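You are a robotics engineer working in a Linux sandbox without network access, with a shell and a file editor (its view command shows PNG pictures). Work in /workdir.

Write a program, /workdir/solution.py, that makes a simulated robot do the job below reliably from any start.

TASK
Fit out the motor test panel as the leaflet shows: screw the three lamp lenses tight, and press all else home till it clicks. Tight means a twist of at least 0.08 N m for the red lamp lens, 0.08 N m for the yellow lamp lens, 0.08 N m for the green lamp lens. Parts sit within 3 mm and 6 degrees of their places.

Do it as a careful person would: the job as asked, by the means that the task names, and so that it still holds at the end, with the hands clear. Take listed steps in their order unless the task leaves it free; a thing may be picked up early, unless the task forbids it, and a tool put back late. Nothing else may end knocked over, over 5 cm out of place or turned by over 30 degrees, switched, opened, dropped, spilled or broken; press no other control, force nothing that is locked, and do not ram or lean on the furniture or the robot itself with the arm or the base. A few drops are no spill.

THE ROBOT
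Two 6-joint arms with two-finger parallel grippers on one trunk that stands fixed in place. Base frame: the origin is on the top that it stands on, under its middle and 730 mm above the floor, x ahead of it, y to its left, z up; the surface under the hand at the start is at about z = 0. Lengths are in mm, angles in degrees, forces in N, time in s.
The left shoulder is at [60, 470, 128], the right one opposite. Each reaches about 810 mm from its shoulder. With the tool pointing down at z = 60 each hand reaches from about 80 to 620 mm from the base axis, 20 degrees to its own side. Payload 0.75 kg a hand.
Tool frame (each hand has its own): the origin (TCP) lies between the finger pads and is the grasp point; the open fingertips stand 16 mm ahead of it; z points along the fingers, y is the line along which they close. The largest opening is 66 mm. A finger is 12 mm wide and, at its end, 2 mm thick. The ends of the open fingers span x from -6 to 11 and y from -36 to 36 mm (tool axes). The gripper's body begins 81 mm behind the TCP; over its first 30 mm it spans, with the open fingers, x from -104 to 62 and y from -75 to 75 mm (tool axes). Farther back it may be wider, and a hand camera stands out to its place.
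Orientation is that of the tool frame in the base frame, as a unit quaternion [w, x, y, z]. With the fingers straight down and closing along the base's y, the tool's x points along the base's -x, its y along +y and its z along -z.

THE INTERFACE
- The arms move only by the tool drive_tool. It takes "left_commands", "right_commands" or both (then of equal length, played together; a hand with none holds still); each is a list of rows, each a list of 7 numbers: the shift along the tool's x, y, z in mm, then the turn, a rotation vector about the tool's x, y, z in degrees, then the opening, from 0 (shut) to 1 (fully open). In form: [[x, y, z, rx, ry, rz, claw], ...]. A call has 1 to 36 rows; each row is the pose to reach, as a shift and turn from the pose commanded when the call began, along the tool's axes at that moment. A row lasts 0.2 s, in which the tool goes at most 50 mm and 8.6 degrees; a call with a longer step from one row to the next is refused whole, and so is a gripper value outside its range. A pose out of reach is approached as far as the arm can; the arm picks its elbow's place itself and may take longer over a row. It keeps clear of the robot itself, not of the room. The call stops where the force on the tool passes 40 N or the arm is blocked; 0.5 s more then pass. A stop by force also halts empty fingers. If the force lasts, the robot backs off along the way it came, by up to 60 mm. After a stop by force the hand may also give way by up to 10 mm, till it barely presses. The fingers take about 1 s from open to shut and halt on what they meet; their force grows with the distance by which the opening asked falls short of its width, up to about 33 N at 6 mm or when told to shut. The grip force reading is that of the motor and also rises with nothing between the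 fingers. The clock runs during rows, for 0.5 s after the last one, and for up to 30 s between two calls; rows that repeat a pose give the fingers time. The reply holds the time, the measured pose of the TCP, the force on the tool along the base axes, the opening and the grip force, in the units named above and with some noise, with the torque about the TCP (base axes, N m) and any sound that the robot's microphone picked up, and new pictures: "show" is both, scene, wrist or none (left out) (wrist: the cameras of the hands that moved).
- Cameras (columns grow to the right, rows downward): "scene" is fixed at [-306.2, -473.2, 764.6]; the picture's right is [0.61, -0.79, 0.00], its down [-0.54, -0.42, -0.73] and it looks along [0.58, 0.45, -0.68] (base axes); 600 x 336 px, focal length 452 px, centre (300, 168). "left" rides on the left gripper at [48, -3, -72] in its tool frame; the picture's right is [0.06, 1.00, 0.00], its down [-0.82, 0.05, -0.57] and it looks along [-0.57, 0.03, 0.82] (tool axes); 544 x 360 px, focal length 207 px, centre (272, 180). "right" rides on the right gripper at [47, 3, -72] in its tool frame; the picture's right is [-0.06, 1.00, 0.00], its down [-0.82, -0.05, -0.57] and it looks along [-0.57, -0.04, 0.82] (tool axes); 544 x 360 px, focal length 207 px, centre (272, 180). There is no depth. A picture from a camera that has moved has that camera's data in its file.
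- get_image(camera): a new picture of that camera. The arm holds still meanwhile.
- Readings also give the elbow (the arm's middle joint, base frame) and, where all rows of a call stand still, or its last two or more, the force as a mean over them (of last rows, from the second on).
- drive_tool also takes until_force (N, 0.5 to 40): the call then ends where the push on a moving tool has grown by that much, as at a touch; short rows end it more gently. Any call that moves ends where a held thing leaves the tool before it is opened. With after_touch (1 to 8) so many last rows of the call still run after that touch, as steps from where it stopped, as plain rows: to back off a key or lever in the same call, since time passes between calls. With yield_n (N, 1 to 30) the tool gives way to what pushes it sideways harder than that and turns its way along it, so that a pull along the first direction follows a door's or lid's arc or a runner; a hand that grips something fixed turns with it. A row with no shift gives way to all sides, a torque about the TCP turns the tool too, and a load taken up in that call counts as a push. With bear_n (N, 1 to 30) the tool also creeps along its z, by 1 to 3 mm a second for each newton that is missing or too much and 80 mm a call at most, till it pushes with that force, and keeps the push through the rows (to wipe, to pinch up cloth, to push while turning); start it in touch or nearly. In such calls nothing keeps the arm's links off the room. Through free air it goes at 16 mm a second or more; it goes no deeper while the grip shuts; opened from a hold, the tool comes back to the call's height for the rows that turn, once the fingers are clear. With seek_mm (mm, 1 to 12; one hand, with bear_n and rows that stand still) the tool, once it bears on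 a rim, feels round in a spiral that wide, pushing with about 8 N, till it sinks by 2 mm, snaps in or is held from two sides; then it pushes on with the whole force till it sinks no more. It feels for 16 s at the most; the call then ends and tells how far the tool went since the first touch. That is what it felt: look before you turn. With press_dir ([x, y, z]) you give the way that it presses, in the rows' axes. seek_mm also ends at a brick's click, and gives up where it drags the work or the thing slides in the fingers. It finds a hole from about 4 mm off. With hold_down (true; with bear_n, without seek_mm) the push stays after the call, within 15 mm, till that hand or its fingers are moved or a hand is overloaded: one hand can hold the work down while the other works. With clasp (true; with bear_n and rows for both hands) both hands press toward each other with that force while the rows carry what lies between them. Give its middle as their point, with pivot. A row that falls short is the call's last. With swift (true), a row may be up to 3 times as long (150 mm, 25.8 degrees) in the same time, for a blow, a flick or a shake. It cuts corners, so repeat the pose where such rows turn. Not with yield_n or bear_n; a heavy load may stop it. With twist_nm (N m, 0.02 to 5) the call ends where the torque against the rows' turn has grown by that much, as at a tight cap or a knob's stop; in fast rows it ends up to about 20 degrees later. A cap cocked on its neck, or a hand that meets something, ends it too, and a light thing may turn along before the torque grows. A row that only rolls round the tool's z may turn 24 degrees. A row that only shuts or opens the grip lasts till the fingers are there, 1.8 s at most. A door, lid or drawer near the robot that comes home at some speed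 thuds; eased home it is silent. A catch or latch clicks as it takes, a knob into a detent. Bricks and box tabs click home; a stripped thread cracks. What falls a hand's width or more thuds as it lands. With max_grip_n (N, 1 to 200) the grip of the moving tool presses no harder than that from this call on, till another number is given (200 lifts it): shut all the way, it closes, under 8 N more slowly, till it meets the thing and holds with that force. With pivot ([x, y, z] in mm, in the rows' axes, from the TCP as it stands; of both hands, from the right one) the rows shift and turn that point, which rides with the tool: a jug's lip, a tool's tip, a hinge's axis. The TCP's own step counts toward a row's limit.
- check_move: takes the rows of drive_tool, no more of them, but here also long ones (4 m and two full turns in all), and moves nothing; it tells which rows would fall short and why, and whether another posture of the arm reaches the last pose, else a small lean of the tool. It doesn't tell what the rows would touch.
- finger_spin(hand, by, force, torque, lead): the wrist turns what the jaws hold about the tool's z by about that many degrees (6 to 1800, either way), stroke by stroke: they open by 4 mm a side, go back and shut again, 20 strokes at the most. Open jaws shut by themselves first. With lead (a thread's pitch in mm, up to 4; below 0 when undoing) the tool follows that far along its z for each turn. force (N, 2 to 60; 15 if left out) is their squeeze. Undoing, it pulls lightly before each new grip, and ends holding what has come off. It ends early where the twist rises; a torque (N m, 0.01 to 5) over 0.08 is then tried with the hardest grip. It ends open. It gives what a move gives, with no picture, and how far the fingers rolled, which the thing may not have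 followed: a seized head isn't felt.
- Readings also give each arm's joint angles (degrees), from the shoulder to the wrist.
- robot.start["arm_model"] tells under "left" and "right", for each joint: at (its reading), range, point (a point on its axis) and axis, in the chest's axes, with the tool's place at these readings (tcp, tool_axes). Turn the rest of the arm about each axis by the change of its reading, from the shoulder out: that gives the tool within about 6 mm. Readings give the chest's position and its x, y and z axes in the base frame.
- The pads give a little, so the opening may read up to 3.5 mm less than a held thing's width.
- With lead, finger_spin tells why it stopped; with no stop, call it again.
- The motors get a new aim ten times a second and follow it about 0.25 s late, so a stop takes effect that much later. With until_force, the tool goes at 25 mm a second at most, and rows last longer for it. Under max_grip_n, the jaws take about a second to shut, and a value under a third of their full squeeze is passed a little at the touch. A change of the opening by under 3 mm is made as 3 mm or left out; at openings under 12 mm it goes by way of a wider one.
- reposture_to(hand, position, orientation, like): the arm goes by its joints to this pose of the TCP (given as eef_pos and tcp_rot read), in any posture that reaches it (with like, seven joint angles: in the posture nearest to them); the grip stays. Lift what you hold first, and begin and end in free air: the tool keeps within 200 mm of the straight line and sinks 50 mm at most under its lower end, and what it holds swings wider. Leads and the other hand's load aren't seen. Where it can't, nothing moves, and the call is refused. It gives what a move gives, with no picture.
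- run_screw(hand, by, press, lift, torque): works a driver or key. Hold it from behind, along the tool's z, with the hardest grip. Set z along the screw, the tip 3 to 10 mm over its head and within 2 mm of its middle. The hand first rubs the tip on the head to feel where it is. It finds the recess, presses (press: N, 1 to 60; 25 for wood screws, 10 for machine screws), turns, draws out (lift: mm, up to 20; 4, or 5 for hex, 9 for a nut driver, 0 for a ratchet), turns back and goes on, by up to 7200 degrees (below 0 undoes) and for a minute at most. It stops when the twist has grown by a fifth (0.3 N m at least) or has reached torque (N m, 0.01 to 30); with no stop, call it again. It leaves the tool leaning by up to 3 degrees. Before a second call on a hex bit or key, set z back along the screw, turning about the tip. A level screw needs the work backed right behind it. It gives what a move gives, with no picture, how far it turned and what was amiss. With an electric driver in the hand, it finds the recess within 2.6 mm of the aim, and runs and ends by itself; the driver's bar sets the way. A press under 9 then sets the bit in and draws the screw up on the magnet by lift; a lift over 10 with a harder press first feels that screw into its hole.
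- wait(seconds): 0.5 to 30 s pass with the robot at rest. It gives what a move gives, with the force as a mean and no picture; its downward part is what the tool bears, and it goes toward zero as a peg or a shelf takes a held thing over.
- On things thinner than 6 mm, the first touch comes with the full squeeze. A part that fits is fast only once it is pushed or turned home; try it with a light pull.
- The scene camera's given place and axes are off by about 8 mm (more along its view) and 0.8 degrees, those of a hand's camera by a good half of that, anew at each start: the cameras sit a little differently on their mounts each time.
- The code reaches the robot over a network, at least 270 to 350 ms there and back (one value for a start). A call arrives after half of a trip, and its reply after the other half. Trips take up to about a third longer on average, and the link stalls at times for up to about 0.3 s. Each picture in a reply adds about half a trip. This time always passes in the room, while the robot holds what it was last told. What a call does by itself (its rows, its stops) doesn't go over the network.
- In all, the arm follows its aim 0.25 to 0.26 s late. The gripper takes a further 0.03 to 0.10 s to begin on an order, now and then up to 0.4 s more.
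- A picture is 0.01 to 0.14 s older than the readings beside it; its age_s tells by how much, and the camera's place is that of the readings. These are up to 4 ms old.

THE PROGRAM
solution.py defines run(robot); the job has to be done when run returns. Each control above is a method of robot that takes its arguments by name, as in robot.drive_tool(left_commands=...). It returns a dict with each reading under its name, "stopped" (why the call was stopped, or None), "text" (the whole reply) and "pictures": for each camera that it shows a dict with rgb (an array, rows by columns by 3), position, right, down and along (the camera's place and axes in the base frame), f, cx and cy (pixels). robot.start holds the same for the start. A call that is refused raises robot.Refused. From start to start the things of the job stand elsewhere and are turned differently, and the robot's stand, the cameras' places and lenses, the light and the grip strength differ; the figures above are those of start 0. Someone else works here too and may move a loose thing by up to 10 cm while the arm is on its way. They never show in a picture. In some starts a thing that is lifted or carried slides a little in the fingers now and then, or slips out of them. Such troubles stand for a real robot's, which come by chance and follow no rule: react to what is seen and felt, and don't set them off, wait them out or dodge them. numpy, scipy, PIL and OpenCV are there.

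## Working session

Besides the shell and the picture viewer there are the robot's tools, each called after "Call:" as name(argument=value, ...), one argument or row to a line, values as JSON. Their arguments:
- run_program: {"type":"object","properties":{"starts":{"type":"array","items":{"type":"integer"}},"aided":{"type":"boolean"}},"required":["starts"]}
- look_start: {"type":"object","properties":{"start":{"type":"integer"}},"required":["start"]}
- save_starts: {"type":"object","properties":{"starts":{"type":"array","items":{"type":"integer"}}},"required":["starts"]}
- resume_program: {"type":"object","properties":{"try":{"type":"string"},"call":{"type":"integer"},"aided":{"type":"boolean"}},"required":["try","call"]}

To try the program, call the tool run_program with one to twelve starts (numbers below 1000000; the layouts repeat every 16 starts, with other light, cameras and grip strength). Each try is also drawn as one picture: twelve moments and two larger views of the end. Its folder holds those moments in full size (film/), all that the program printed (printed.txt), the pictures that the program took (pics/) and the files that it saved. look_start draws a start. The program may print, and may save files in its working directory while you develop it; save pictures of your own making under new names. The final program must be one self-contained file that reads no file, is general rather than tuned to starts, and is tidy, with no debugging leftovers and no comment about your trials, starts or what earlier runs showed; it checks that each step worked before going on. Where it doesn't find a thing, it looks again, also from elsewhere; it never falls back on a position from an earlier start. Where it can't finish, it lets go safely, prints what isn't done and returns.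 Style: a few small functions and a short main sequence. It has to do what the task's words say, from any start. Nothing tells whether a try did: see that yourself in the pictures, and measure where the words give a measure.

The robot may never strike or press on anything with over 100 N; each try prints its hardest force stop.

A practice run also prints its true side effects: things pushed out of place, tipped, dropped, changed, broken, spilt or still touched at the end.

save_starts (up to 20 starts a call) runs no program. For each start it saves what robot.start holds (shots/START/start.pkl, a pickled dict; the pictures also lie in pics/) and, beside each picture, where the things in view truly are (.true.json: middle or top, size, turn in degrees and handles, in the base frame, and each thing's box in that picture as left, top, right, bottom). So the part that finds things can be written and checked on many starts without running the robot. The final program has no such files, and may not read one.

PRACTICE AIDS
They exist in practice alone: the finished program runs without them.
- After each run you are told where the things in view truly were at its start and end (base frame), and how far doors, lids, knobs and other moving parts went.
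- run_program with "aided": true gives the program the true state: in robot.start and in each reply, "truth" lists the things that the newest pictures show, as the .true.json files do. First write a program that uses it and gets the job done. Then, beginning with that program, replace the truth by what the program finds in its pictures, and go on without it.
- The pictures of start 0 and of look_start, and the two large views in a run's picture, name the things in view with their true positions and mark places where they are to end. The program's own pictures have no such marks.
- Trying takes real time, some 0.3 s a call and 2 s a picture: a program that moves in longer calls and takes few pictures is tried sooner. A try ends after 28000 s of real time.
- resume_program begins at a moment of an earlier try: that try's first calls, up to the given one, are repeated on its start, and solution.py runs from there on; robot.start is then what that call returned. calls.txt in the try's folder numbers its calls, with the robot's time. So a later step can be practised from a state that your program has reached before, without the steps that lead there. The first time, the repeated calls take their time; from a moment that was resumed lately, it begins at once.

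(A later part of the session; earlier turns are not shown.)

```bash
cd /workdir; ls; wc -l src/*.py; cat build.sh; cat x3.py
```

```text
_all.py
a1.py
a10.py
a2.py
a3.py
a4.py
a5.py
a6.py
a7.py
a8.py
a9.py
base.py
build.sh
cache
calfits.pkl
calfits2.pkl
dev.py
dry
dry.py
dry2.py
dry_16.txt
dry_2.txt
dry_3.txt
dry_7.txt
e1.py
ed.py
fake.py
layouts
ld.py
mont.py
mounts.pkl
old
panelP.pkl
panelP2.pkl
partfits.pkl
pics
runs
shots
solution.py
src
start0
stiff.pkl
t1.py
t10.py
t11.py
t12.py
t13.py
t14.py
t15.py
t16.py
t17.py
t18.py
t19.py
t2.py
t20.py
t21.py
t3.py
t4.py
t5.py
t6.py
t7.py
t8.py
t9.py
tab.py
top.txt
v
x1.py
x2.py
x3.py
x4.py
x5.py
   76 src/a_geom.py
   61 src/b_kin.py
   75 src/c_shape.py
  148 src/d_parts.py
  161 src/e_fit.py
  198 src/f_hand.py
   79 src/g_find.py
  123 src/h_world.py
  121 src/i_space.py
  116 src/j_plan.py
  185 src/k_look.py
  157 src/l_handle.py
  108 src/m_seat.py
  119 src/n_main.py
  103 src/y_rec.py
 1830 total
#!/bin/bash
# build.sh x1.py : experiment build; build.sh : final build
cd /workdir
if [ -n "$1" ]; then cat src/[a-w]_*.py src/y_rec.py "$@" > solution.py; else cat src/[a-w]_*.py | grep -v '^ *note(' > solution.py; fi
python3 -c "import ast;ast.parse(open('solution.py').read())" && wc -l solution.py


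LIMIT, ONLY = 2600, None
BENCH = []
_Bench, _run, _survey, _fit_out = Bench, run, survey, fit_out


class Bench(_Bench):
    def __init__(self, robot):
        super().__init__(robot)
        BENCH.append(self)


def fit_out(bench, kind, seat):
    save_state(bench, kind.name)
    if REC.clock > LIMIT or (ONLY and kind not in ONLY):
        return
    try:
        _fit_out(bench, kind, seat)
    except Trouble as trouble:
        note('GIVE UP', trouble)
        hands_off(bench)


def run(robot):
    _run(Recorder(robot))
```

```bash
cd /workdir; cat src/a_geom.py src/b_kin.py src/c_shape.py src/d_parts.py
```

```text
"""Fit out the motor test panel: find each part, stand it up if need be, and push or screw it home."""
import contextlib
import functools
import itertools

import cv2
import numpy as np
from scipy.optimize import least_squares
from scipy.spatial import ConvexHull
from scipy.spatial.transform import Rotation

cv2.setNumThreads(1)

# ---------------------------------------------------------------- poses (4 x 4 matrices; mm and degrees)
X, Y, Z = np.eye(3)
DOWN = np.diag([-1.0, 1.0, -1.0])


def rot(vector):
    return cv2.Rodrigues(np.radians(np.asarray(vector, float)))[0]


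def rotvec(R):
    return np.degrees(Rotation.from_matrix(R[:3, :3]).as_rotvec())


def pose(R=np.eye(3), p=(0, 0, 0)):
    T = np.eye(4)
    T[:3, :3], T[:3, 3] = R, p
    return T


def inv(T):
    return pose(T[:3, :3].T, -T[:3, :3].T @ T[:3, 3])


def apply(T, points):
    return np.asarray(points, float) @ T[:3, :3].T + T[:3, 3]


def shifted(T, by):
    return pose(T[:3, :3], T[:3, 3] + by)


def step(x):
    """The pose made of the shift x[:3] and the rotation vector x[3:]."""
    return pose(rot(x[3:]), x[:3])


def unstep(T):
    return np.r_[T[:3, 3], rotvec(T)]


def squared(T):
    """The same pose, with the rounding errors taken out of its axes."""
    u, _, v = np.linalg.svd(T[:3, :3])
    return pose(u @ v, T[:3, 3])


def between(A, B, share):
    return pose(A[:3, :3] @ rot(share * rotvec(inv(A) @ B)), A[:3, 3] + share * (B[:3, 3] - A[:3, 3]))


def unit(v):
    return v / (np.linalg.norm(v, axis=-1, keepdims=True) + 1e-12)


def angle(a, b):
    return np.degrees(np.arccos(np.clip(unit(a) @ unit(b), -1, 1)))


def pointing_down(p, yaw=0, lean=0):
    """A tool pose at p; a positive lean raises the camera's side of the hand."""
    return pose(rot(yaw * Z) @ DOWN @ rot(lean * Y), p)


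# ---------------------------------------------------------------- the arms' joints
SIDE = {'left': 1, 'right': -1}
UPPER_ARM, FOREARM, HAND_LENGTH, ELBOW_BEND = 305.85, 300.0, 199.75, 11.23
JOINT_LOW, JOINT_HIGH = np.array([-150, -60, 14, -120, 14, -168]), np.array([150, 64, 168, 120, 121, 168])


def shoulder(side):
    return np.array([60.0, 470.0 * side, 128.0])


def turns(degrees, i, j):
    """Rotation matrices, one for each angle, that turn axis i toward axis j."""
    a = np.radians(degrees)
    R = np.zeros(np.shape(a) + (3, 3)) + np.eye(3)
    R[..., i, i] = R[..., j, j] = np.cos(a)
    R[..., j, i], R[..., i, j] = np.sin(a), -np.sin(a)
    return R


def links(side, q):
    """Elbow, wrist and tool pose for joint angles q (one set or many)."""
    waist = turns(-side * q[..., 0], 0, 1)
    elbow = shoulder(side) + UPPER_ARM * (waist @ turns(q[..., 1] + ELBOW_BEND, 2, 0))[..., 2]
    forearm = waist @ turns(q[..., 1] + q[..., 2], 2, 0)
    wrist = elbow + FOREARM * forearm[..., 2]
    T = np.zeros(q.shape[:-1] + (4, 4)) + np.eye(4)
    T[..., :3, :3] = forearm @ turns(-side * q[..., 3], 0, 1) @ turns(q[..., 4], 2, 0) @ turns(-side * q[..., 5], 0, 1)
    T[..., :3, 3] = wrist + HAND_LENGTH * T[..., :3, 2]
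    return elbow, wrist, T


def forward(side, q):
    return links(side, q)[2]


def inverse(side, T):
    """Joint angles for tool poses (one or many); out of reach the arm comes out stretched."""
    w = T[..., :3, 3] - HAND_LENGTH * T[..., :3, 2] - shoulder(side)
    out = np.hypot(w[..., 0], w[..., 1])
    far = np.clip(np.hypot(out, w[..., 2]), 20, UPPER_ARM + FOREARM - 0.01)
    waist = np.degrees(np.arctan2(w[..., 1], w[..., 0]))
    bend = np.degrees(np.arccos((far ** 2 - UPPER_ARM ** 2 - FOREARM ** 2) / (2 * UPPER_ARM * FOREARM)))
    upper = np.degrees(np.arctan2(out, w[..., 2]) - np.arccos((far ** 2 + UPPER_ARM ** 2 - FOREARM ** 2) / (2 * UPPER_ARM * far)))
    W = turns(-upper - bend, 2, 0) @ turns(-waist, 0, 1) @ T[..., :3, :3]
    roll, pitch, spin = np.degrees([np.arctan2(W[..., 1, 2], W[..., 0, 2]), np.arccos(np.clip(W[..., 2, 2], -1, 1)),
                                    np.arctan2(W[..., 2, 1], -W[..., 2, 0])])
    return np.stack([-side * waist, upper - ELBOW_BEND, bend + ELBOW_BEND, -side * roll, pitch, -side * spin], -1)


def joint_room(q):
    """Degrees left to the nearest joint limit."""
    return np.minimum(q - JOINT_LOW, JOINT_HIGH - q).min(-1)


def jacobian(side, q):
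    """Shift and turn of the tool, in base axes, for a degree of each joint."""
    T, moved = forward(side, q), forward(side, q + 0.01 * np.eye(6))
    spin = moved[:, :3, :3] @ T[:3, :3].T
    return np.c_[moved[:, :3, 3] - T[:3, 3], np.degrees(spin[:, [2, 0, 1], [1, 2, 0]])].T / 0.01


# ---------------------------------------------------------------- shapes, made of convex pieces
def box(low, high, round_by=0.0):
    """The corner points of a box; with round_by, of one whose edges are rounded."""
    low, high = np.array(low, float), np.array(high, float)
    signs = np.array(list(itertools.product((-1, 1), repeat=3)))
    ways = unit(np.array([w for w in itertools.product((0, 1), repeat=3) if any(w)], float)) if round_by else np.zeros((1, 3))
    corners = (low + high) / 2 + signs * ((high - low) / 2 - round_by)
    return (corners[:, None] + round_by * signs[:, None] * ways).reshape(-1, 3)


def lathe(profile, at=(0, 0), sides=32):
    """Points of a body turned about z; profile lists (radius, z)."""
    a = np.arange(sides) * 2 * np.pi / sides
    return np.vstack([np.c_[at[0] + r * np.cos(a), at[1] + r * np.sin(a), np.full(sides, z)] for r, z in profile])


def block(middle, half, heights, round_by=0.1):
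    """Points of a rectangle with rounded corners at each of the heights."""
    ring = lathe([(1, 0)], sides=12)[:, :2] @ rot(15 * Z)[:2, :2] / np.cos(np.radians(15))
    ring = round_by * ring + middle + np.sign(ring) * (np.array(half) - round_by)
    return np.vstack([np.c_[ring, np.full(12, z)] for z in heights])


class Piece:
    """A convex body, or a flat mark that shows toward `facing`. Its outline is looked for if it has a tint."""

    def __init__(self, points, tint=None, facing=None):
        self.points, self.tint, self.facing = np.asarray(points, float), tint, facing
        self.middle = (self.points.min(0) + self.points.max(0)) / 2
        self.radius = np.linalg.norm(self.points - self.middle, axis=1).max()
        if facing is None:
            planes = ConvexHull(self.points).equations
            self.planes = planes[np.unique(planes.round(3), axis=0, return_index=True)[1]]

    def blocks(self, eye, points, grow):
        """Which points this piece, grown by so much, hides from the eye."""
        a = self.planes[:, :3] @ eye + self.planes[:, 3] - grow
        b = points @ self.planes[:, :3].T + self.planes[:, 3] - grow
        t = a / np.where(a == b, 1e-9, a - b)
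        return np.where(a > 0, np.where(b < 0, t, 2), 0).max(1) < np.where((a <= 0) & (b > 0), t, 1).min(1)


class Shape(tuple):
    """The pieces of one rigid thing."""

    def __new__(cls, *pieces):
        return super().__new__(cls, pieces)

    def __init__(self, *pieces):
        self.solids = [k for k, piece in enumerate(self) if piece.facing is None]
        self.corners = np.vstack([self[k].points for k in self.solids])
        self.middle = (self.corners.min(0) + self.corners.max(0)) / 2
        self.tints = np.array([piece.tint or '' for piece in self])
        self.balls = np.array([[*self[k].middle, self[k].radius] for k in self.solids])

    def blocks(self, eye, points, grow, owners=-1):
        """Which points are hidden from the eye by a piece that is not their own."""
        rays, to = unit(points - eye), self.balls[:, :3] - eye
        near = (to ** 2).sum(1)[:, None] - (to @ rays.T) ** 2 < (self.balls[:, 3:] + 2 * abs(grow)) ** 2
        hidden = np.zeros(len(points), bool)
        for i in np.flatnonzero(near.any(1)):
            asked = near[i] & ~hidden & (owners != self.solids[i])
            hidden[asked] = self[self.solids[i]].blocks(eye, points[asked], grow)
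        return hidden


class Thing:
    def __init__(self, shape, T):
        self.shape, self.T = shape, T

    @property
    def middle(self):
        return apply(self.T, self.shape.middle)


# ---------------------------------------------------------------- the things of the job
def pins(places):
    return [Piece(lathe([(2, 0), (2, -8), (1, -9)], at, 8), 'brass') for at in places]


def holes(places, z):
    return [Piece(lathe([(2.15, z)], at, 12), 'dark', Z) for at in places]


# Panel and boards have their axes as seen from the robot: x away from it, y to the left, z up from the table.
PANEL_TOP, SOCKET_TOP, FUSE_BASE_TOP, LAMP_DISC_TOP = 33.1, 43.4, 38.6, 36.9
LINK_PLACES = [(0, -35), (0, -70), (0, -105)]
RELAY_PLACES = [(72, -35), (72, -100)]
FUSE_PLACES = [(0, 38), (0, 74), (0, 110)]
LAMP_PLACES = [(-72, 75), (-72, 0), (-72, -75)]
RING_PLACES = [(72, 105), (72, 45)]
LINK_PINS, RELAY_PINS = np.array([(-9.5, 0), (9.5, 0)]), np.array([(9, 0), (-7, 9), (-7, -9)])
BOARD_TOP, NEST_TOP = 9.0, 20.0
NESTS, LINK_HOLDERS = [(60, -75), (-10, -75)], [(60, 85), (60, 45), (60, 5)]


def panel_shape():
    pieces = [Piece(box((-105.1, -140.1, 2.8), (105.1, 140.1, PANEL_TOP), 3.6), 'grey'),
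              Piece(block(FUSE_PLACES[1], (28.9, 50.9), [PANEL_TOP, FUSE_BASE_TOP], 1), 'dark')]
    for at in LINK_PLACES:
        pieces += [Piece(block(at, (20, 11), [PANEL_TOP, SOCKET_TOP - 0.1], 2)),
                   Piece(block(at, (20, 11), [SOCKET_TOP - 0.1], 2), 'light', Z), *holes(LINK_PINS + at, SOCKET_TOP)]
    for at in RELAY_PLACES:
        pieces += [Piece(block(at, (19.9, 19.9), [PANEL_TOP, SOCKET_TOP], 2), 'dark'), *holes(RELAY_PINS + at, SOCKET_TOP + 0.1)]
    for _, y in FUSE_PLACES:
        pieces += [Piece(block((side * x, y), half, [FUSE_BASE_TOP, 49.6])) for side in (-1, 1) for x, half in ((20, (3.7, 9.9)), (27.5, (1.3, 4)))]
    for at in LAMP_PLACES:
        pieces += [Piece(lathe([(15, LAMP_DISC_TOP)], at), 'light', Z), Piece(lathe([(15, PANEL_TOP), (15, LAMP_DISC_TOP - 0.1)], at, 16)),
                   Piece(lathe([(9.3, LAMP_DISC_TOP), (9.3, 42.7)], at, 16), 'brass'), Piece(lathe([(4, 42.7), (4, 51)], at, 8))]
    for at, r in zip(RING_PLACES, (21.35, 18.3)):
        pieces += [Piece(lathe([(r, 41.8)], at), 'light', Z), Piece(lathe([(r, PANEL_TOP), (r, 41.7)], at, 16))]
    return Shape(*pieces)


def board_shape(*fittings):
    return Shape(Piece(block((0, 0), (110, 115), [0, BOARD_TOP]), 'tan'), Piece(block((-98, 0), (9, 55), [BOARD_TOP + 0.1]), 'grey', Z), *fittings)


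def capacitor_shape(r, height, band, band_tint, tint, top_tint):
    return Shape(Piece(lathe([(r + 0.1, z) for z in band]), band_tint), Piece(lathe([(r - 1.6, height + 0.2)]), top_tint, Z),
                 Piece(lathe([(r - 0.5, 0), (r, 0.7), (r, height - 0.7), (r - 0.5, height)]), tint))


def relay_shape(tint, *extras):
    return Shape(Piece(box((-16.9, -16.9, 5), (16.9, 16.9, 44), 1.8), tint), Piece(box((-16.8, -16.8, 0), (16.8, 16.8, 6.1), 0.8), 'dark'),
                 Piece(block((-11, 0), (4, 12.7), [44.5]), 'white', Z), Piece(box((-17.1, -14.1, 25.3), (-17, 14.1, 34.7)), 'grey', -X),
                 *pins(RELAY_PINS), *extras)


def lens_shape(tint):
    profile = [(12.5, 0), (13.4, 16.7), (12.9, 19), (11.6, 21.1), (9.45, 22.9), (6.7, 24.3), (3.5, 25.1), (0.7, 25.4)]
    return Shape(Piece(lathe(profile, sides=24), tint), Piece(lathe([(9.6, -0.1)], sides=24), 'dark', -Z))


@functools.lru_cache(None)
def finger_shape(gap):
    """Both fingers in the tool's axes: the blade, whose outline is known well, and the bulge behind it."""
    blade = [(-1.4, -0.1, 16), (8.5, -0.1, 16), (-1.4, 1.75, 16), (8.5, 1.75, 16), (18.5, 23.9, -34), (18.5, 5.3, -34),
             (-32.85, 8.8, -70), (-32.85, 28.8, -70), (18.5, 23.9, -70)]
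    bulge = [(x, y, z) for x, z, far in [(-20, -32, 24), (18, -32, 24), (27, -40, 33), (28, -60, 36), (20, -85, 36), (-20, -85, 36)]
             for y in (12, far)]
    return Shape(*[Piece((np.array(points) + gap / 2 * Y) * (1, side, 1), tint)
                   for side in (1, -1) for points, tint in ((blade, 'dark'), (bulge, None))])


PANEL = panel_shape()
FUSE_BOARD = board_shape(*[Piece(block((x, y), (4.5, 11), [BOARD_TOP, 23])) for x in (-25, -65) for y in (5, -40, -85)])
RELAY_BOARD = board_shape(*[Piece(block(at, (21, 21), [BOARD_TOP, NEST_TOP])) for at in NESTS],
                          *[Piece(block(at, (20, 11), [BOARD_TOP, NEST_TOP])) for at in LINK_HOLDERS],
                          *holes([pin + at for at in LINK_HOLDERS for pin in LINK_PINS], NEST_TOP + 0.1))
LEAFLET = Shape(Piece([(x, y, z) for x, z in ((-96, 0), (50, 265), (96, 0)) for y in (-210, 210)], 'white'))
TRUNK = Shape(Piece(lathe([(60, 0), (60, 400)])),
              *[Piece(lathe([(r, 0), (r, top)], (60, y))) for y in (-470, 470) for r, top in ((116, 20), (106, 142), (78, 200))])

UPRIGHT, LYING, FLAT, OVERTURNED = np.eye(3), rot(90 * Y), rot(90 * X), rot(180 * X)
ROUND, HALF_TURN, KEYED = range(0, 360, 15), (0, 180), (0,)
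ALONG_X, ALONG_Y, ALONG_Z = rot(-90 * Z) @ DOWN, DOWN, FLAT  # the line along which the fingers close
LEANS = [0, 20, -20, 35, -35, 40, -40, 45, -45, 50, -50, 55, -55, 70, -70, 90, -90]


def grips(R, width, heights, leans, depths, cost=0.0):
    """Ways to hold a part, as (tool pose in its axes, width, cost). The tool is turned by R and then leans. Its pads
    close on the point of the part's axis at one of the heights, which lies so deep behind the fingertips."""
    found = []
    for (i, height), lean, depth, roll in itertools.product(enumerate(heights), leans, depths, (0, 180)):
        turned, pad = R @ rot(lean * Y) @ rot(roll * Z), (3.5 * min(1, 6 / depth), 0, 16 - depth)
        found.append((pose(turned, height * Z - turned @ pad), width, cost + 0.1 * i + 0.6 * (1 - depth / max(depths)) ** 2))
    return found


class Kind:
    """A sort of part. Its first piece has the tint by which it is spotted. It may be found in any of the attitudes, and
    put down in the rests or on the stands. Its entry is how high over its seat it is when it first meets the socket."""

    def __init__(self, name, shape, spins, attitudes, rests, holds, seats, entry, stands=()):
        self.name, self.shape, self.attitudes, self.rests, self.entry = name, shape, attitudes, rests, entry
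        self.spins = np.array([pose(rot(spin * Z)) for spin in spins])
        self.round, self.patch = len(spins) > 2, np.prod(np.sort(np.ptp(shape[0].points, axis=0))[[0, 2]])
        self.grips, self.widths, self.grip_costs = map(np.array, zip(*holds))
        self.seats, self.stands = seats, [pose(p=(*at, NEST_TOP)) for at in stands]


def seats_at(places, z, R=UPRIGHT):
    return [pose(R, (*at, z)) for at in places]


def capacitor(name, shape, place):
    width, _, height = np.ptp(shape.corners, axis=0)
    holds = grips(ALONG_Y, width, height * np.array([0.6, 0.45, 0.75]), LEANS + [180, 135, -135], (14, 10, 6))
    holds += grips(ALONG_Z, height, [height / 2], [0], (8, 4), 2)
    return Kind(name, shape, ROUND, [LYING, UPRIGHT, OVERTURNED], [UPRIGHT, LYING], holds, seats_at([place], PANEL_TOP), 8.7)


def relay(name, shape, place):
    sides = [LYING @ rot(turn * Z) for turn in (0, 90, 180, 270)]
    holds = [grip for closing in (ALONG_X, ALONG_Y) for grip in grips(closing, 34, (25, 18, 33), LEANS, (14, 8))]
    return Kind(name, shape, KEYED, sides + [UPRIGHT], sides, holds, seats_at([place], SOCKET_TOP), 9, NESTS)


def lens(tint, place):
    holds = grips(ALONG_Y, 27, (12, 15, 9), LEANS + [180, 135, -135, 130, -130, 140, -140], (8, 5, 3))
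    return Kind(tint + ' lamp lens', lens_shape(tint), ROUND, [UPRIGHT, LYING, OVERTURNED], [UPRIGHT, LYING], holds, seats_at([place], LAMP_DISC_TOP), 5.8)


BLACK_CAPACITOR = capacitor('black capacitor', capacitor_shape(17.8, 59.6, (26.7, 45.1), 'yellow', 'dark', 'light'), RING_PLACES[0])
WHITE_CAPACITOR = capacitor('white capacitor', capacitor_shape(15, 51.7, (23.6, 38.1), 'blue', 'white', None), RING_PLACES[1])
RELAY = relay('orange relay', relay_shape('orange'), RELAY_PLACES[0])
TIMER = relay('blue timer', relay_shape('blue', Piece(lathe([(7.2, 44), (7.2, 47.9)], (5, 0), 16), 'dark')), RELAY_PLACES[1])
FUSE = Kind('fuse', Shape(*[Piece(lathe([(6.7, -z), (6.7, z)], sides=16), tint) for z, tint in ((3.5, 'red'), (16, 'white'), (25.3, 'grey'))]),
            ROUND, [LYING], [LYING],
            grips(ALONG_Y, 13.5, (0, 6, -6, 12, -12), (90, 70, 110, 50, 130), (5.5, 4, 2.5)) + grips(ALONG_Z, 51, [0], [0], (5, 3), 1),
            seats_at(FUSE_PLACES, FUSE_BASE_TOP + 9.4, LYING), 8.6)
COVER = Kind('fuse cover', Shape(Piece(box((-6.5, -20, 27), (6.5, 20, 43.2), 2), 'dark'), Piece(box((-32.2, -54.1, 0), (32.2, 54.1, 28)), 'grey')),
             HALF_TURN, [UPRIGHT], [UPRIGHT], grips(ALONG_X, 13, [37], (0, 20, -20, 35, -35), [6]), seats_at(FUSE_PLACES[1:2], PANEL_TOP), 5.5)
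LINK = Kind('link plug', Shape(Piece(box((-15.7, -6.5, 0), (15.7, 6.5, 19.3), 1.2), 'red'), *pins(LINK_PINS)), HALF_TURN,
            [FLAT, UPRIGHT, LYING, OVERTURNED], [FLAT],
            grips(ALONG_X, 31.5, (10, 13), LEANS + [180, 135, -135], (7, 4.5, 3, 1)) + grips(ALONG_Y, 13, [10], LEANS, (7, 4.5), 0.3)
            + grips(ALONG_Z, 19.3, [9.7], (0, 20, -20, 180, 160, -160), (3, 1), 1),
            seats_at(LINK_PLACES, SOCKET_TOP), 9)
LENSES = [lens(tint, place) for tint, place in zip(('red', 'yellow', 'green'), LAMP_PLACES)]
LEAFLET_ORDER = [BLACK_CAPACITOR, WHITE_CAPACITOR, RELAY, TIMER, FUSE, COVER, LINK, *LENSES]
```

```bash
cd /workdir; cat src/e_fit.py src/f_hand.py src/g_find.py
```

```text
# ---------------------------------------------------------------- fitting shapes to the edges in pictures
TINTS = {
    'red': (0.04, 0.30, lambda r, g, b: r - g - np.maximum(g - b, 0)),
    'orange': (0.07, 0.18, lambda r, g, b: np.minimum(r - g, g - b)),
    'yellow': (0.06, 0.18, lambda r, g, b: np.minimum(r, g) - b - 0.6 * np.maximum(r - g, 0)),
    'green': (0.04, 0.18, lambda r, g, b: g - np.maximum(r, b)),
    'blue': (0.0, 0.12, lambda r, g, b: b - np.maximum(r, g)),
    'brass': (0.06, 0.26, lambda r, g, b: (r + g) / 2 - b),
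    'tan': (-0.02, 0.10, lambda r, g, b: r - b)}


def tint_level(tint, rgb):
    """A number that is higher inside a piece of this tint than around it."""
    r, g, b = rgb[..., 0], rgb[..., 1], rgb[..., 2]
    total = r + g + b + 24
    if tint in TINTS:
        low, high, chroma = TINTS[tint]
        return np.clip((chroma(r, g, b) / total - low) / (high - low), 0, 1)
    if tint in ('dark', 'light'):
        return np.log(total / 300) * (0.8 if tint == 'light' else -0.8)
    least = np.minimum(np.minimum(r, g), b)
    colour = (np.maximum(np.maximum(r, g), b) - least) / total
    return 1 - 7 * colour if tint == 'grey' else np.log((least + 8) / 100) - 3 * colour


class View:
    """A picture, the camera's pose, and the things of the hand that stand in the way."""

    def __init__(self, picture, T, in_hand=(), balance=1.0):
        self.picture, self.T, self.in_hand, self.levels = picture, T, list(in_hand), {}
        self.rgb, self.balance = np.asarray(picture['rgb'], np.float32), np.float32(balance)
        self.f, self.centre = picture['f'], np.array([picture['cx'], picture['cy']]) - 0.5

    def project(self, points):
        """Pixels and depths of points that are given in the camera's axes."""
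        return points[..., :2] / np.maximum(points[..., 2:], 1) * self.f + self.centre, points[..., 2]

    def pixels(self, points):
        return self.project(apply(inv(self.T), points))

    def holds(self, uv, margin=0):
        return ((uv > margin) & (uv < np.array(self.rgb.shape[1::-1]) - 1 - margin)).all(-1)

    def colours(self, uv, tint=None):
        """The colours at a table of pixels, or the smoothed level of one tint."""
        if tint and tint not in self.levels:
            self.levels[tint] = cv2.GaussianBlur(tint_level(tint, self.rgb * self.balance), (0, 0), 1.0)
        found = cv2.remap(self.levels[tint] if tint else self.rgb, uv.astype(np.float32), None, cv2.INTER_LINEAR, borderMode=cv2.BORDER_REPLICATE)
        return found if tint else found * self.balance

    def hidden(self, points, others=(), grow=1.5):
        """Which points are behind the hand or behind one of the other things."""
        out = np.zeros(len(points), bool)
        for thing in [*self.in_hand, *others]:
            back = inv(thing.T)
            out |= thing.shape.blocks(apply(back, self.T[:3, 3]), apply(back, points), grow)
        return out

    def shows(self, points, others=()):
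        return self.holds(self.pixels(points)[0], 3) & ~self.hidden(points, others)


def outline(shape, T, view, others=(), spacing=3.0, grow=1.5):
    """Points on the visible outlines of a shape, their outward normals in the picture, and where they come from."""
    to_camera = inv(view.T) @ T
    eye = inv(to_camera)[:3, 3]
    found = []
    for k, piece in enumerate(shape):
        if piece.tint is None or (piece.facing is not None and unit(eye - piece.middle) @ piece.facing < 0.2):
            continue
        uv, depth = view.project(apply(to_camera, piece.points))
        front = np.flatnonzero(depth > 5)
        if len(front) < 3:
            continue
        a = front[cv2.convexHull(uv[front].astype(np.float32), returnPoints=False)[:, 0]]
        b = np.roll(a, -1)
        along = uv[b] - uv[a]
        run = np.r_[0, np.cumsum(np.minimum(np.linalg.norm(along, axis=1), 300))]
        at = np.arange(0.5, int(np.clip(run[-1] / spacing, 8, 400))) * run[-1] / int(np.clip(run[-1] / spacing, 8, 400))
        i = np.minimum(np.searchsorted(run, at, 'right') - 1, len(a) - 1)
        w = (at - run[i]) / (run[i + 1] - run[i] + 1e-9)
        points = piece.points[a[i]] + w[:, None] * (piece.points[b[i]] - piece.points[a[i]])
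        found.append(np.c_[points, unit(along[i]) @ [[0, -1], [1, 0]], np.full(len(i), k), a[i], b[i], w])
    found = np.vstack(found) if found else np.zeros((0, 9))
    found = found[view.holds(view.project(apply(to_camera, found[:, :3]))[0], 3)]
    found = found[~shape.blocks(eye, found[:, :3], -0.25, found[:, 5])]
    return found[~view.hidden(apply(T, found[:, :3]), others, grow)]


def find_edges(shape, samples, uv, view, reach):
    """For each outline point: how far out along its normal the picture's edge lies, and how clear that edge is."""
    t = np.arange(-reach - 2.5, reach + 2.6, 0.5)
    rgb = view.colours(uv[:, None] + t[:, None] * samples[:, None, 3:5])
    tints = shape.tints[samples[:, 5].astype(int)]
    level = np.zeros(rgb.shape[:2])
    for tint in set(tints):
        level[tints == tint] = tint_level(tint, rgb[tints == tint])
    drop = (level[:, :-6] + level[:, 1:-5] - level[:, 5:-1] - level[:, 6:])[:, 2:-2] / 2
    best = np.argmax(np.sqrt(np.clip(drop, 0, 1)) * (1 - 0.5 * (t[5:-5] / (reach + 1)) ** 2), 1)
    rows = np.arange(len(uv))[:, None]
    near = rgb[rows, best[:, None] + np.arange(1, 10)]
    slope = np.einsum('nsc,nc->ns', near[:, :-1] - near[:, 1:], unit(near[:, 1] - near[:, -2]))
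    slope = np.maximum(slope - 0.25 * slope.max(1, keepdims=True), 0) + 1e-6
    fine = slope @ np.arange(-1.75, 2, 0.5) / slope.sum(1)
    return t[5 + best] + fine, np.clip((drop[rows[:, 0], best] - 0.06) / 0.25, 0, 1)


class Fit:
    """A fitted pose; `match` is the share of its outline that lies on edges, `known` its information matrix."""

    def __init__(self, T, match=0.0, count=0, known=np.zeros((6, 6))):
        self.T, self.match, self.count, self.known = T, match, count, known
        self.score = (match - 0.4) * count


def fit(shape, T, views, spread, frame=None, reaches=(8, 5, 3, 2, 2), others=(), spacing=3.0, grow=1.5, expected=None):
    """Move a shape onto the edges in the views. It may stray from the expected pose by about `spread` in `frame`."""
    expected = T if expected is None else expected
    frame = pose(p=expected[:3, 3]) if frame is None else frame
    prior = np.diag(1 / np.asarray(spread, float) ** 2)
    for reach in reaches:
        rows, gaps, clear = [], [], []
        for view in views:
            samples = outline(shape, T, view, others, spacing, grow)
            if not len(samples):
                continue
            world = apply(T, samples[:, :3])
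            uv, depth = view.pixels(world)
            gap, sure = find_edges(shape, samples, uv, view, reach)
            normal = np.c_[samples[:, 3:5], -((uv - view.centre) * samples[:, 3:5]).sum(1) / view.f] * (view.f / depth)[:, None]
            normal = normal @ view.T[:3, :3].T @ frame[:3, :3]
            rows.append(np.c_[normal, np.radians(np.cross(apply(inv(frame), world), normal))])
            gaps.append(gap)
            clear.append(sure)
        if sum(map(len, gaps)) < 6:
            return Fit(T)
        J, gap, clear = np.vstack(rows), np.concatenate(gaps), np.concatenate(clear)
        strayed, x = unstep(inv(frame) @ T @ inv(expected) @ frame), np.zeros(6)
        for width in reach * np.array([0.6, 0.4, 0.25, 0.25]):
            weight = clear / (1 + ((gap - J @ x) / width) ** 2) ** 2 / (0.35 * reach) ** 2
            known = J.T @ (J * weight[:, None])
            x = np.linalg.solve(known + prior, J.T @ (weight * gap) - prior @ strayed)
        T = squared(frame @ step(x) @ inv(frame) @ T)
    return Fit(T, np.mean(np.minimum(2 * clear, 1) * np.exp(-(gap - J @ x) ** 2 / 1.5)), len(gap), known)


def slide(shape, T, views, reach, others=(), spacing=3.0, steps=6):
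    """The level shift of a shape that puts most of its outline on edges: the score and the shifted pose."""
    shifts = np.linspace(-reach, reach, 2 * steps + 1)
    shifts = np.array(list(itertools.product(shifts, shifts, [0])))
    score = np.zeros(len(shifts))
    for view in views:
        samples = outline(shape, T, view, others, spacing)
        uv = view.project(apply(inv(view.T) @ T, samples[:, :3])[:, None] + shifts @ view.T[:3, :3])[0]
        tints = shape.tints[samples[:, 5].astype(int)]
        for tint in set(tints):
            at, out = uv[tints == tint], 2 * samples[tints == tint, None, 3:5]
            score += (np.clip((view.colours(at - out, tint) - view.colours(at + out, tint)) / 0.3, -1, 1) - 0.25).sum(0)
    return score.max(), shifted(T, shifts[score.argmax()])


# ---------------------------------------------------------------- a hand: where it truly is, and how it is moved
FULL_GAP = 66.0
# The readings are off by six joint offsets and by a shift and turn of the arm about its shoulder.
USUAL_ERRORS = np.array([0, 0.2, 0, 0, 0.15, 0, 0, 0, 0.4, 0, -0.3, 0])
ERROR_SPREAD = np.array([0.6, 0.5, 0.5, 2.6, 1.7, 2.8, 6, 4, 1.5, 0.3, 0.4, 0.4])
STIFFNESS = np.radians([43, 265, 227, 78, 37, 10.4])  # N m for a degree that a joint is held off its command


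class Trouble(Exception):
    """A step did not work out."""


def sag_and_friction(q):
    """For each joint, in degrees: how far the arm's weight bends it, and how far it trails a moving command."""
    s, c = np.sin(np.radians(q)), np.cos(np.radians(q))
    fore_s, fore_c = np.sin(np.radians(q[1] + q[2])), np.cos(np.radians(q[1] + q[2]))
    reach = (UPPER_ARM * np.sin(np.radians(q[1] + ELBOW_BEND)) + FOREARM * fore_s + 100 * (fore_s * c[4] + fore_c * s[4] * c[3])) / 500
    sag = [0, 1.62 * reach - 0.19, 0.36, -0.41 * fore_s * s[3] * s[4], 0.33 * (fore_s * c[3] * c[4] + fore_c * s[4]), -0.07]
    return np.array(sag), np.array([0.17, 0.35 + 0.79 * abs(reach), 0.44, 0.13, 0.19, 0.28])


def pose_gap(A, B):
    """Shift and turn from pose A to pose B, in base axes."""
    return np.r_[B[:3, 3] - A[:3, 3], rotvec(B[:3, :3] @ A[:3, :3].T)]


class Hand:
    def __init__(self, robot, name):
        self.robot, self.name, self.side = robot, name, SIDE[name]
        self.errors, self.balance = USUAL_ERRORS, np.ones(3)
        self.claw, self.load, self.clicked, self.shunned, self.other = 1.0, None, False, [], None
        self.read(robot.start)
        self.lose_aim()
        self.goal = self.q
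        picture = robot.start['pictures'][name]
        camera = squared(pose(np.array([picture['right'], picture['down'], picture['along']]).T, picture['position']))
        self.mount = inv(forward(self.side, self.q)) @ camera

    def read(self, reply):
        """Take in a reply. The joint angles come rounded, so the pose reading refines them."""
        self.reply, self.gap = reply, reply[self.name + '_finger_gap']
        self.force = np.array(reply[self.name + '_contact_force'])
        heard = str(reply.get('heard'))
        self.clicked = (self.clicked or 'snap' in heard or 'click' in heard) and 'pop' not in heard
        q = np.array(reply[self.name + '_joint angles'])[[0, 1, 3, 4, 5, 6]]
        T = pose(Rotation.from_quat(np.roll(reply[self.name + '_tcp_rot'], -1)).as_matrix(), reply[self.name + '_eef_pos'])
        weights = np.array([10, 10, 10, 15, 15, 15])
        J = jacobian(self.side, q) * weights[:, None]
        self.q = q + np.linalg.solve(J.T @ J + np.eye(6) / 0.035 ** 2, J.T @ (weights * pose_gap(forward(self.side, q), T)))

    def stand(self, errors):
        return pose(p=shoulder(self.side)) @ step(errors[6:]) @ pose(p=-shoulder(self.side))

    def tool(self, q, errors=None):
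        """The tool's true pose at these joint readings."""
        errors = self.errors if errors is None else errors
        return self.stand(errors) @ forward(self.side, q + errors[:6])

    def joints(self, T):
        return inverse(self.side, inv(self.stand(self.errors)) @ T) - self.errors[:6]

    @property
    def T(self):
        return self.tool(self.q)

    def find_mount(self, views):
        """Find how the camera truly sits on the hand, from where the fingers show in its pictures."""
        bare, fingers = [View(view.picture, self.mount) for view in views], finger_shape(round(views[0].gap))
        tries = [fit(fingers, pose(p=self.mount[:3, :3] @ (a, b, 0)), bare, (3, 3, 6, 0.3, 0.3, 0.3), self.mount, (16, 12, 8, 5, 3, 2),
                     spacing=8, expected=np.eye(4)) for a, b in ((0, 0), (4, 4), (4, -4), (-4, 4), (-4, -4))]
        self.mount = inv(max(tries, key=lambda found: found.match).T) @ self.mount

    def view(self, picture, q, gap):
        tool = self.tool(q)
        view = View(picture, tool @ self.mount, [Thing(finger_shape(round(gap)), tool)], self.balance)
        view.hand, view.q, view.gap = self, q, gap
        return view

    def renewed(self, view):
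        """An earlier view, placed by what is now known about the arm."""
        return self.view(view.picture, view.q, view.gap)

    def look(self):
        """The view from here: the picture that came with the last move, or else a new one."""
        pictures = self.reply.pop('pictures', None) or self.robot.get_image(camera=self.name)['pictures']
        return self.view(pictures[self.name], self.q, self.gap)

    def lose_aim(self):
        """Rows count from the last command. At the start, and after a stop of either arm, that can only be guessed."""
        self.aim, self.aim_known = forward(self.side, self.q - sag_and_friction(self.q)[0]), False

    def anchor(self):
        """Make the last command a known one, by sending the arm to where it is."""
        self.lose_aim()
        turn = np.roll(Rotation.from_matrix(self.aim[:3, :3]).as_quat(), 1)
        with contextlib.suppress(self.robot.Refused):
            self.read(self.robot.reposture_to(hand=self.name, position=self.aim[:3, 3].tolist(), orientation=turn.tolist(),
                                              like=list(self.reply[self.name + '_joint angles'])))
            self.aim_known = not self.reply['stopped']

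    def play(self, poses, show='none'):
        """Command poses as rows, in as many calls as that takes. Returns why the robot stopped, if it did."""
        while poses:
            rows = [[*unstep(inv(self.aim) @ T).tolist(), self.claw] for T in poses[:36]]
            count = next((k for k, row in enumerate(rows) if np.linalg.norm(row[3:6]) > 166), len(rows))
            count = count if count == len(poses) else max(1, min(count, len(poses) - 5))
            self.read(self.robot.drive_tool(**{self.name + '_commands': rows[:count]}, show=show if count == len(poses) else 'none'))
            self.aim, poses = poses[count - 1], poses[count:]
            if self.reply['stopped'] or 'out of reach' in self.reply['text']:
                self.lose_aim()
                self.other.lose_aim()
                return self.reply['stopped'] or 'a pose is out of reach'

    def send(self, commands, show='none'):
        """Play joint commands, with rows between them where they lie too far apart."""
        poses = []
        for last, T in itertools.pairwise([self.aim, *forward(self.side, np.array(commands))]):
            gap = pose_gap(last, T)
            count = int(max(np.linalg.norm(gap[:3]) / 49, np.linalg.norm(gap[3:]) / 8.4)) + 1
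            poses += [between(last, T, (k + 1) / count) for k in range(count)]
        return self.play(poses, show)

    def roll(self, by, stride=16):
        """Turn the hand about its own axis, clockwise as seen from behind. Returns the twist that resists it then:
        the mean of the torque reading and of what the wrist's lag tells."""
        stopped = self.play([self.aim @ pose(rot(turn * Z)) for turn in np.linspace(0, by, int(abs(by) / stride) + 2)[1:]])
        if stopped:
            raise Trouble(f'the {self.name} hand was stopped: {stopped}')
        lag = self.side * (self.q - inverse(self.side, self.aim))[5] - sag_and_friction(self.q)[1][5]
        return (lag * STIFFNESS[5] - self.T[:3, 2] @ self.reply[self.name + '_torque']) / 2

    def fly(self, route, gap=None, show='none'):
        """Move through free air."""
        if not self.aim_known:
            self.anchor()
        self.goal = route[-1]
        self.drive(route, 200, gap, show)

    def drive(self, route, speed, gap=None, show='none'):
        """Pass through joint positions, leading each joint by its sag and friction, and come to rest without strain."""
        self.claw = self.claw if gap is None else float(np.clip(gap / FULL_GAP, 0, 1))
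        commands = []
        for a, b in zip([self.q, *route], route):
            moves = [pose_gap(*pair) for pair in itertools.pairwise(forward(self.side, np.linspace(a, b, 7)))]
            count = int(max(np.linalg.norm(moves, axis=1).sum() / speed * 5, np.linalg.norm(np.array(moves)[:, 3:], axis=1).sum() / 7.4)) + 1
            for q in np.linspace(a, b, count + 1)[1:]:
                sag, friction = sag_and_friction(q)
                commands.append(q - sag + friction * np.clip((b - a) / 0.05, -1, 1))
        stopped = self.send(commands + commands[-1:] * 2 + [q - sag], show)
        if stopped:
            raise Trouble(f'the {self.name} hand was stopped: {stopped}')

    def line(self, T, speed=100, **options):
        """Go straight to a pose."""
        count = int(np.linalg.norm(pose_gap(self.T, T)) / (speed / 5.2)) + 1
        self.drive([self.joints(between(self.T, T, (k + 1) / count)) for k in range(count)], speed, **options)

    def push(self, T, force, through=None, circle=0):
        """Push straight down through a point, at the hand's present height over T; with circle, feel round meanwhile.
        The joints are springs, so each is commanded past its place by as much as its share of the load bends it."""
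        T = shifted(T, (self.T[2, 3] - T[2, 3]) * Z)
        q = self.joints(T)
        J, (sag, friction) = jacobian(self.side, q), sag_and_friction(q)
        lever = np.zeros(3) if through is None else through - T[:3, 3]
        bend = J.T @ np.r_[np.degrees(-Z), np.cross(lever, -Z)] * force / 1000 / STIFFNESS
        bend += 0.6 * friction * np.clip(np.linalg.solve(J, np.r_[-Z, 0, 0, 0]) / 0.05, -1, 1) * min(force / 3, 1)
        now = inverse(self.side, self.aim)
        commands = list(np.linspace(now, q - sag + bend, 2 + int(np.abs(q - sag + bend - now).max() / 0.8))[1:])
        for turn in np.radians(np.arange(0, 721, 45) if circle else []):
            out, on = (np.linalg.solve(J, np.r_[np.cos(a), np.sin(a), 0, 0, 0, 0]) for a in (turn, turn + 1.2))
            commands.append(q - sag + bend + circle * min(1, 0.4 + turn / 8) * out + friction * (1, 0.5, 0.5, 1, 1, 1) * np.clip(on / 0.1, -1, 1))
        return self.send(commands + [q - sag + bend] * 3)

    def settle(self, T, within, tries=5):
        """Correct small misses until the tool is this close to its place, seen from above.
        A miss that stays means that the command lies elsewhere than it is taken to."""
        for attempt in range(tries):
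            miss = pose_gap(T, self.T)[:3]
            if np.linalg.norm(miss * (1, 1, 0.4)) < within:
                return
            if attempt:
                self.aim = shifted(self.aim, np.clip(miss * (0.5, 0.5, 0.2), -1, 1))
            self.line(T)

    def set_gap(self, gap, squeeze=200):
        """Move the fingers alone."""
        self.claw = float(np.clip(gap / FULL_GAP, 0, 1))
        self.read(self.robot.drive_tool(**{self.name + '_commands': [[0, 0, 0, 0, 0, 0, self.claw]] * 2}, max_grip_n=squeeze))

    def setbacks_near(self, qs):
        """For each joint position, how often something went wrong close to it."""
        return sum(np.abs(qs - q).max(-1) < 15 for q in self.shunned)

    def holds(self, width):
        """Whether the shut fingers stand as far apart as on a thing of this width."""
        return width - 5 < self.gap < width + 3


# ---------------------------------------------------------------- finding things in pictures
def levelled(T):
    """The nearest pose that stands flat on the table."""
    return pose(rot(np.degrees(np.arctan2(T[1, 0], T[0, 0])) * Z), T[:3, 3] * (1, 1, 0))


def hunt(shape, xs, ys, yaws, views, others=()):
    """The likeliest level poses of a large thing, anywhere in these ranges."""
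    starts = itertools.product(np.arange(xs[0] + 30, xs[1] + 30, 60), np.arange(ys[0] + 30, ys[1] + 30, 60), yaws)
    slid = [slide(shape, pose(rot(yaw * Z), (x, y, 0)), views, 30, others, spacing=9, steps=7) for x, y, yaw in starts]
    return [T for _, T in sorted(slid, key=lambda tried: -tried[0])[:4]]


def fit_level(shape, guesses, views, others=()):
    tries = [fit(shape, T, views, (15, 15, 0.01, 0.01, 0.01, 6), reaches=(10, 7, 4, 3, 2), others=others, spacing=6, grow=4) for T in guesses]
    return max(tries, key=lambda found: found.score)


def fit_panel(view, guesses, others=()):
    """The panel's pose as this one view has it, however far off the camera's own pose may be."""
    tries = [fit(PANEL, T, [view], (15, 15, 15, 5, 5, 5), view.T, (8, 6, 4, 3, 2, 2), others, 4, 2) for T in guesses]
    return max(tries, key=lambda found: found.score)


def spots(view, tint, height):
    """Places at this height where the view shows a patch of a tint, each with its area."""
    level = tint_level(tint, cv2.blur(view.rgb, (2, 2)) * view.balance)
    _, _, stats, middles = cv2.connectedComponentsWithStats((level > (0.45 if tint in TINTS else 0.4)).astype(np.uint8))
    rays = np.c_[(middles[1:] - 0.5 - view.centre) / view.f, np.ones(len(middles) - 1)] @ view.T[:3, :3].T
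    depth = (height - view.T[2, 3]) / np.minimum(rays[:, 2], -1e-3)
    areas = stats[1:, cv2.CC_STAT_AREA] * (depth / view.f) ** 2
    good = (areas > 25) & (areas < 4500) & (unit(rays)[:, 2] < -0.55)
    return (view.T[:3, 3] + rays * depth[:, None])[good], areas[good]


def best_views(views, place, others, count):
    """The views that show the surroundings of a place best: from near, from above and with little in the way."""
    ring, ranked = place + [(0, 0, 6), (16, 0, 6), (-16, 0, 6), (0, 16, 6), (0, -16, 6)], []
    for view in views:
        way, shown = view.T[:3, 3] - place, view.shows(ring, others).sum()
        if shown >= 4 and unit(way)[2] > 0.45:
            ranked.append((np.linalg.norm(way) * (1.8 - 0.16 * shown) / unit(way)[2], view))
    return [view for _, view in sorted(ranked, key=lambda entry: entry[0])[:count]]


def fit_part(kind, T, views, others, spread=(5, 5, 4, 12, 12, 15)):
    return fit(kind.shape, T, views, spread, pose(p=apply(T, kind.shape.middle)), (5, 4, 3, 2, 2), others, 2.5)


def search(kind, place, floor, views, others):
    """The best fit of a part whose tinted piece lies near a place, in whatever way it may be lying."""
    tries = []
    for R in kind.attitudes:
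        slid = []
        for yaw in [0] if kind.round and abs(R[2, 2]) > 0.9 else range(0, 360, 20):
            T = pose(rot(yaw * Z) @ R)
            T[2, 3] = floor - apply(T, kind.shape.corners)[:, 2].min()
            tinted, ray = apply(T, kind.shape[0].middle), place - views[0].T[:3, 3]
            T[:2, 3] = (place + ray * (tinted[2] - place[2]) / ray[2] - tinted)[:2]
            slid.append(slide(kind.shape, T, views[:2], 9, others, steps=4))
        tries += [fit_part(kind, T, views, others) for _, T in sorted(slid, key=lambda tried: -tried[0])[:3]]
    return max(tries, key=lambda found: found.score)


def tinted_share(shape, T, views, others):
    """How much of a shape's first piece has its proper tint in the views."""
    points, levels = skin(shape[0].points, 3), []
    for view in views:
        shown = ~shape.blocks(apply(inv(T), view.T[:3, 3]), points, -0.25) & view.shows(apply(T, points), others)
        levels += list(view.colours(view.pixels(apply(T, points))[0][None], shape[0].tint)[0][shown])
    return np.sum(np.array(levels) > 0.3) / (len(levels) + 5)


def rested(shape, T):
    """A fitted pose, lifted out of the table or a board if it came out a little too low."""
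    lowest = apply(T, shape.corners)[:, 2].min()
    return shifted(T, ((BOARD_TOP if 6 < lowest < BOARD_TOP else max(lowest, 0)) - lowest) * Z)
```

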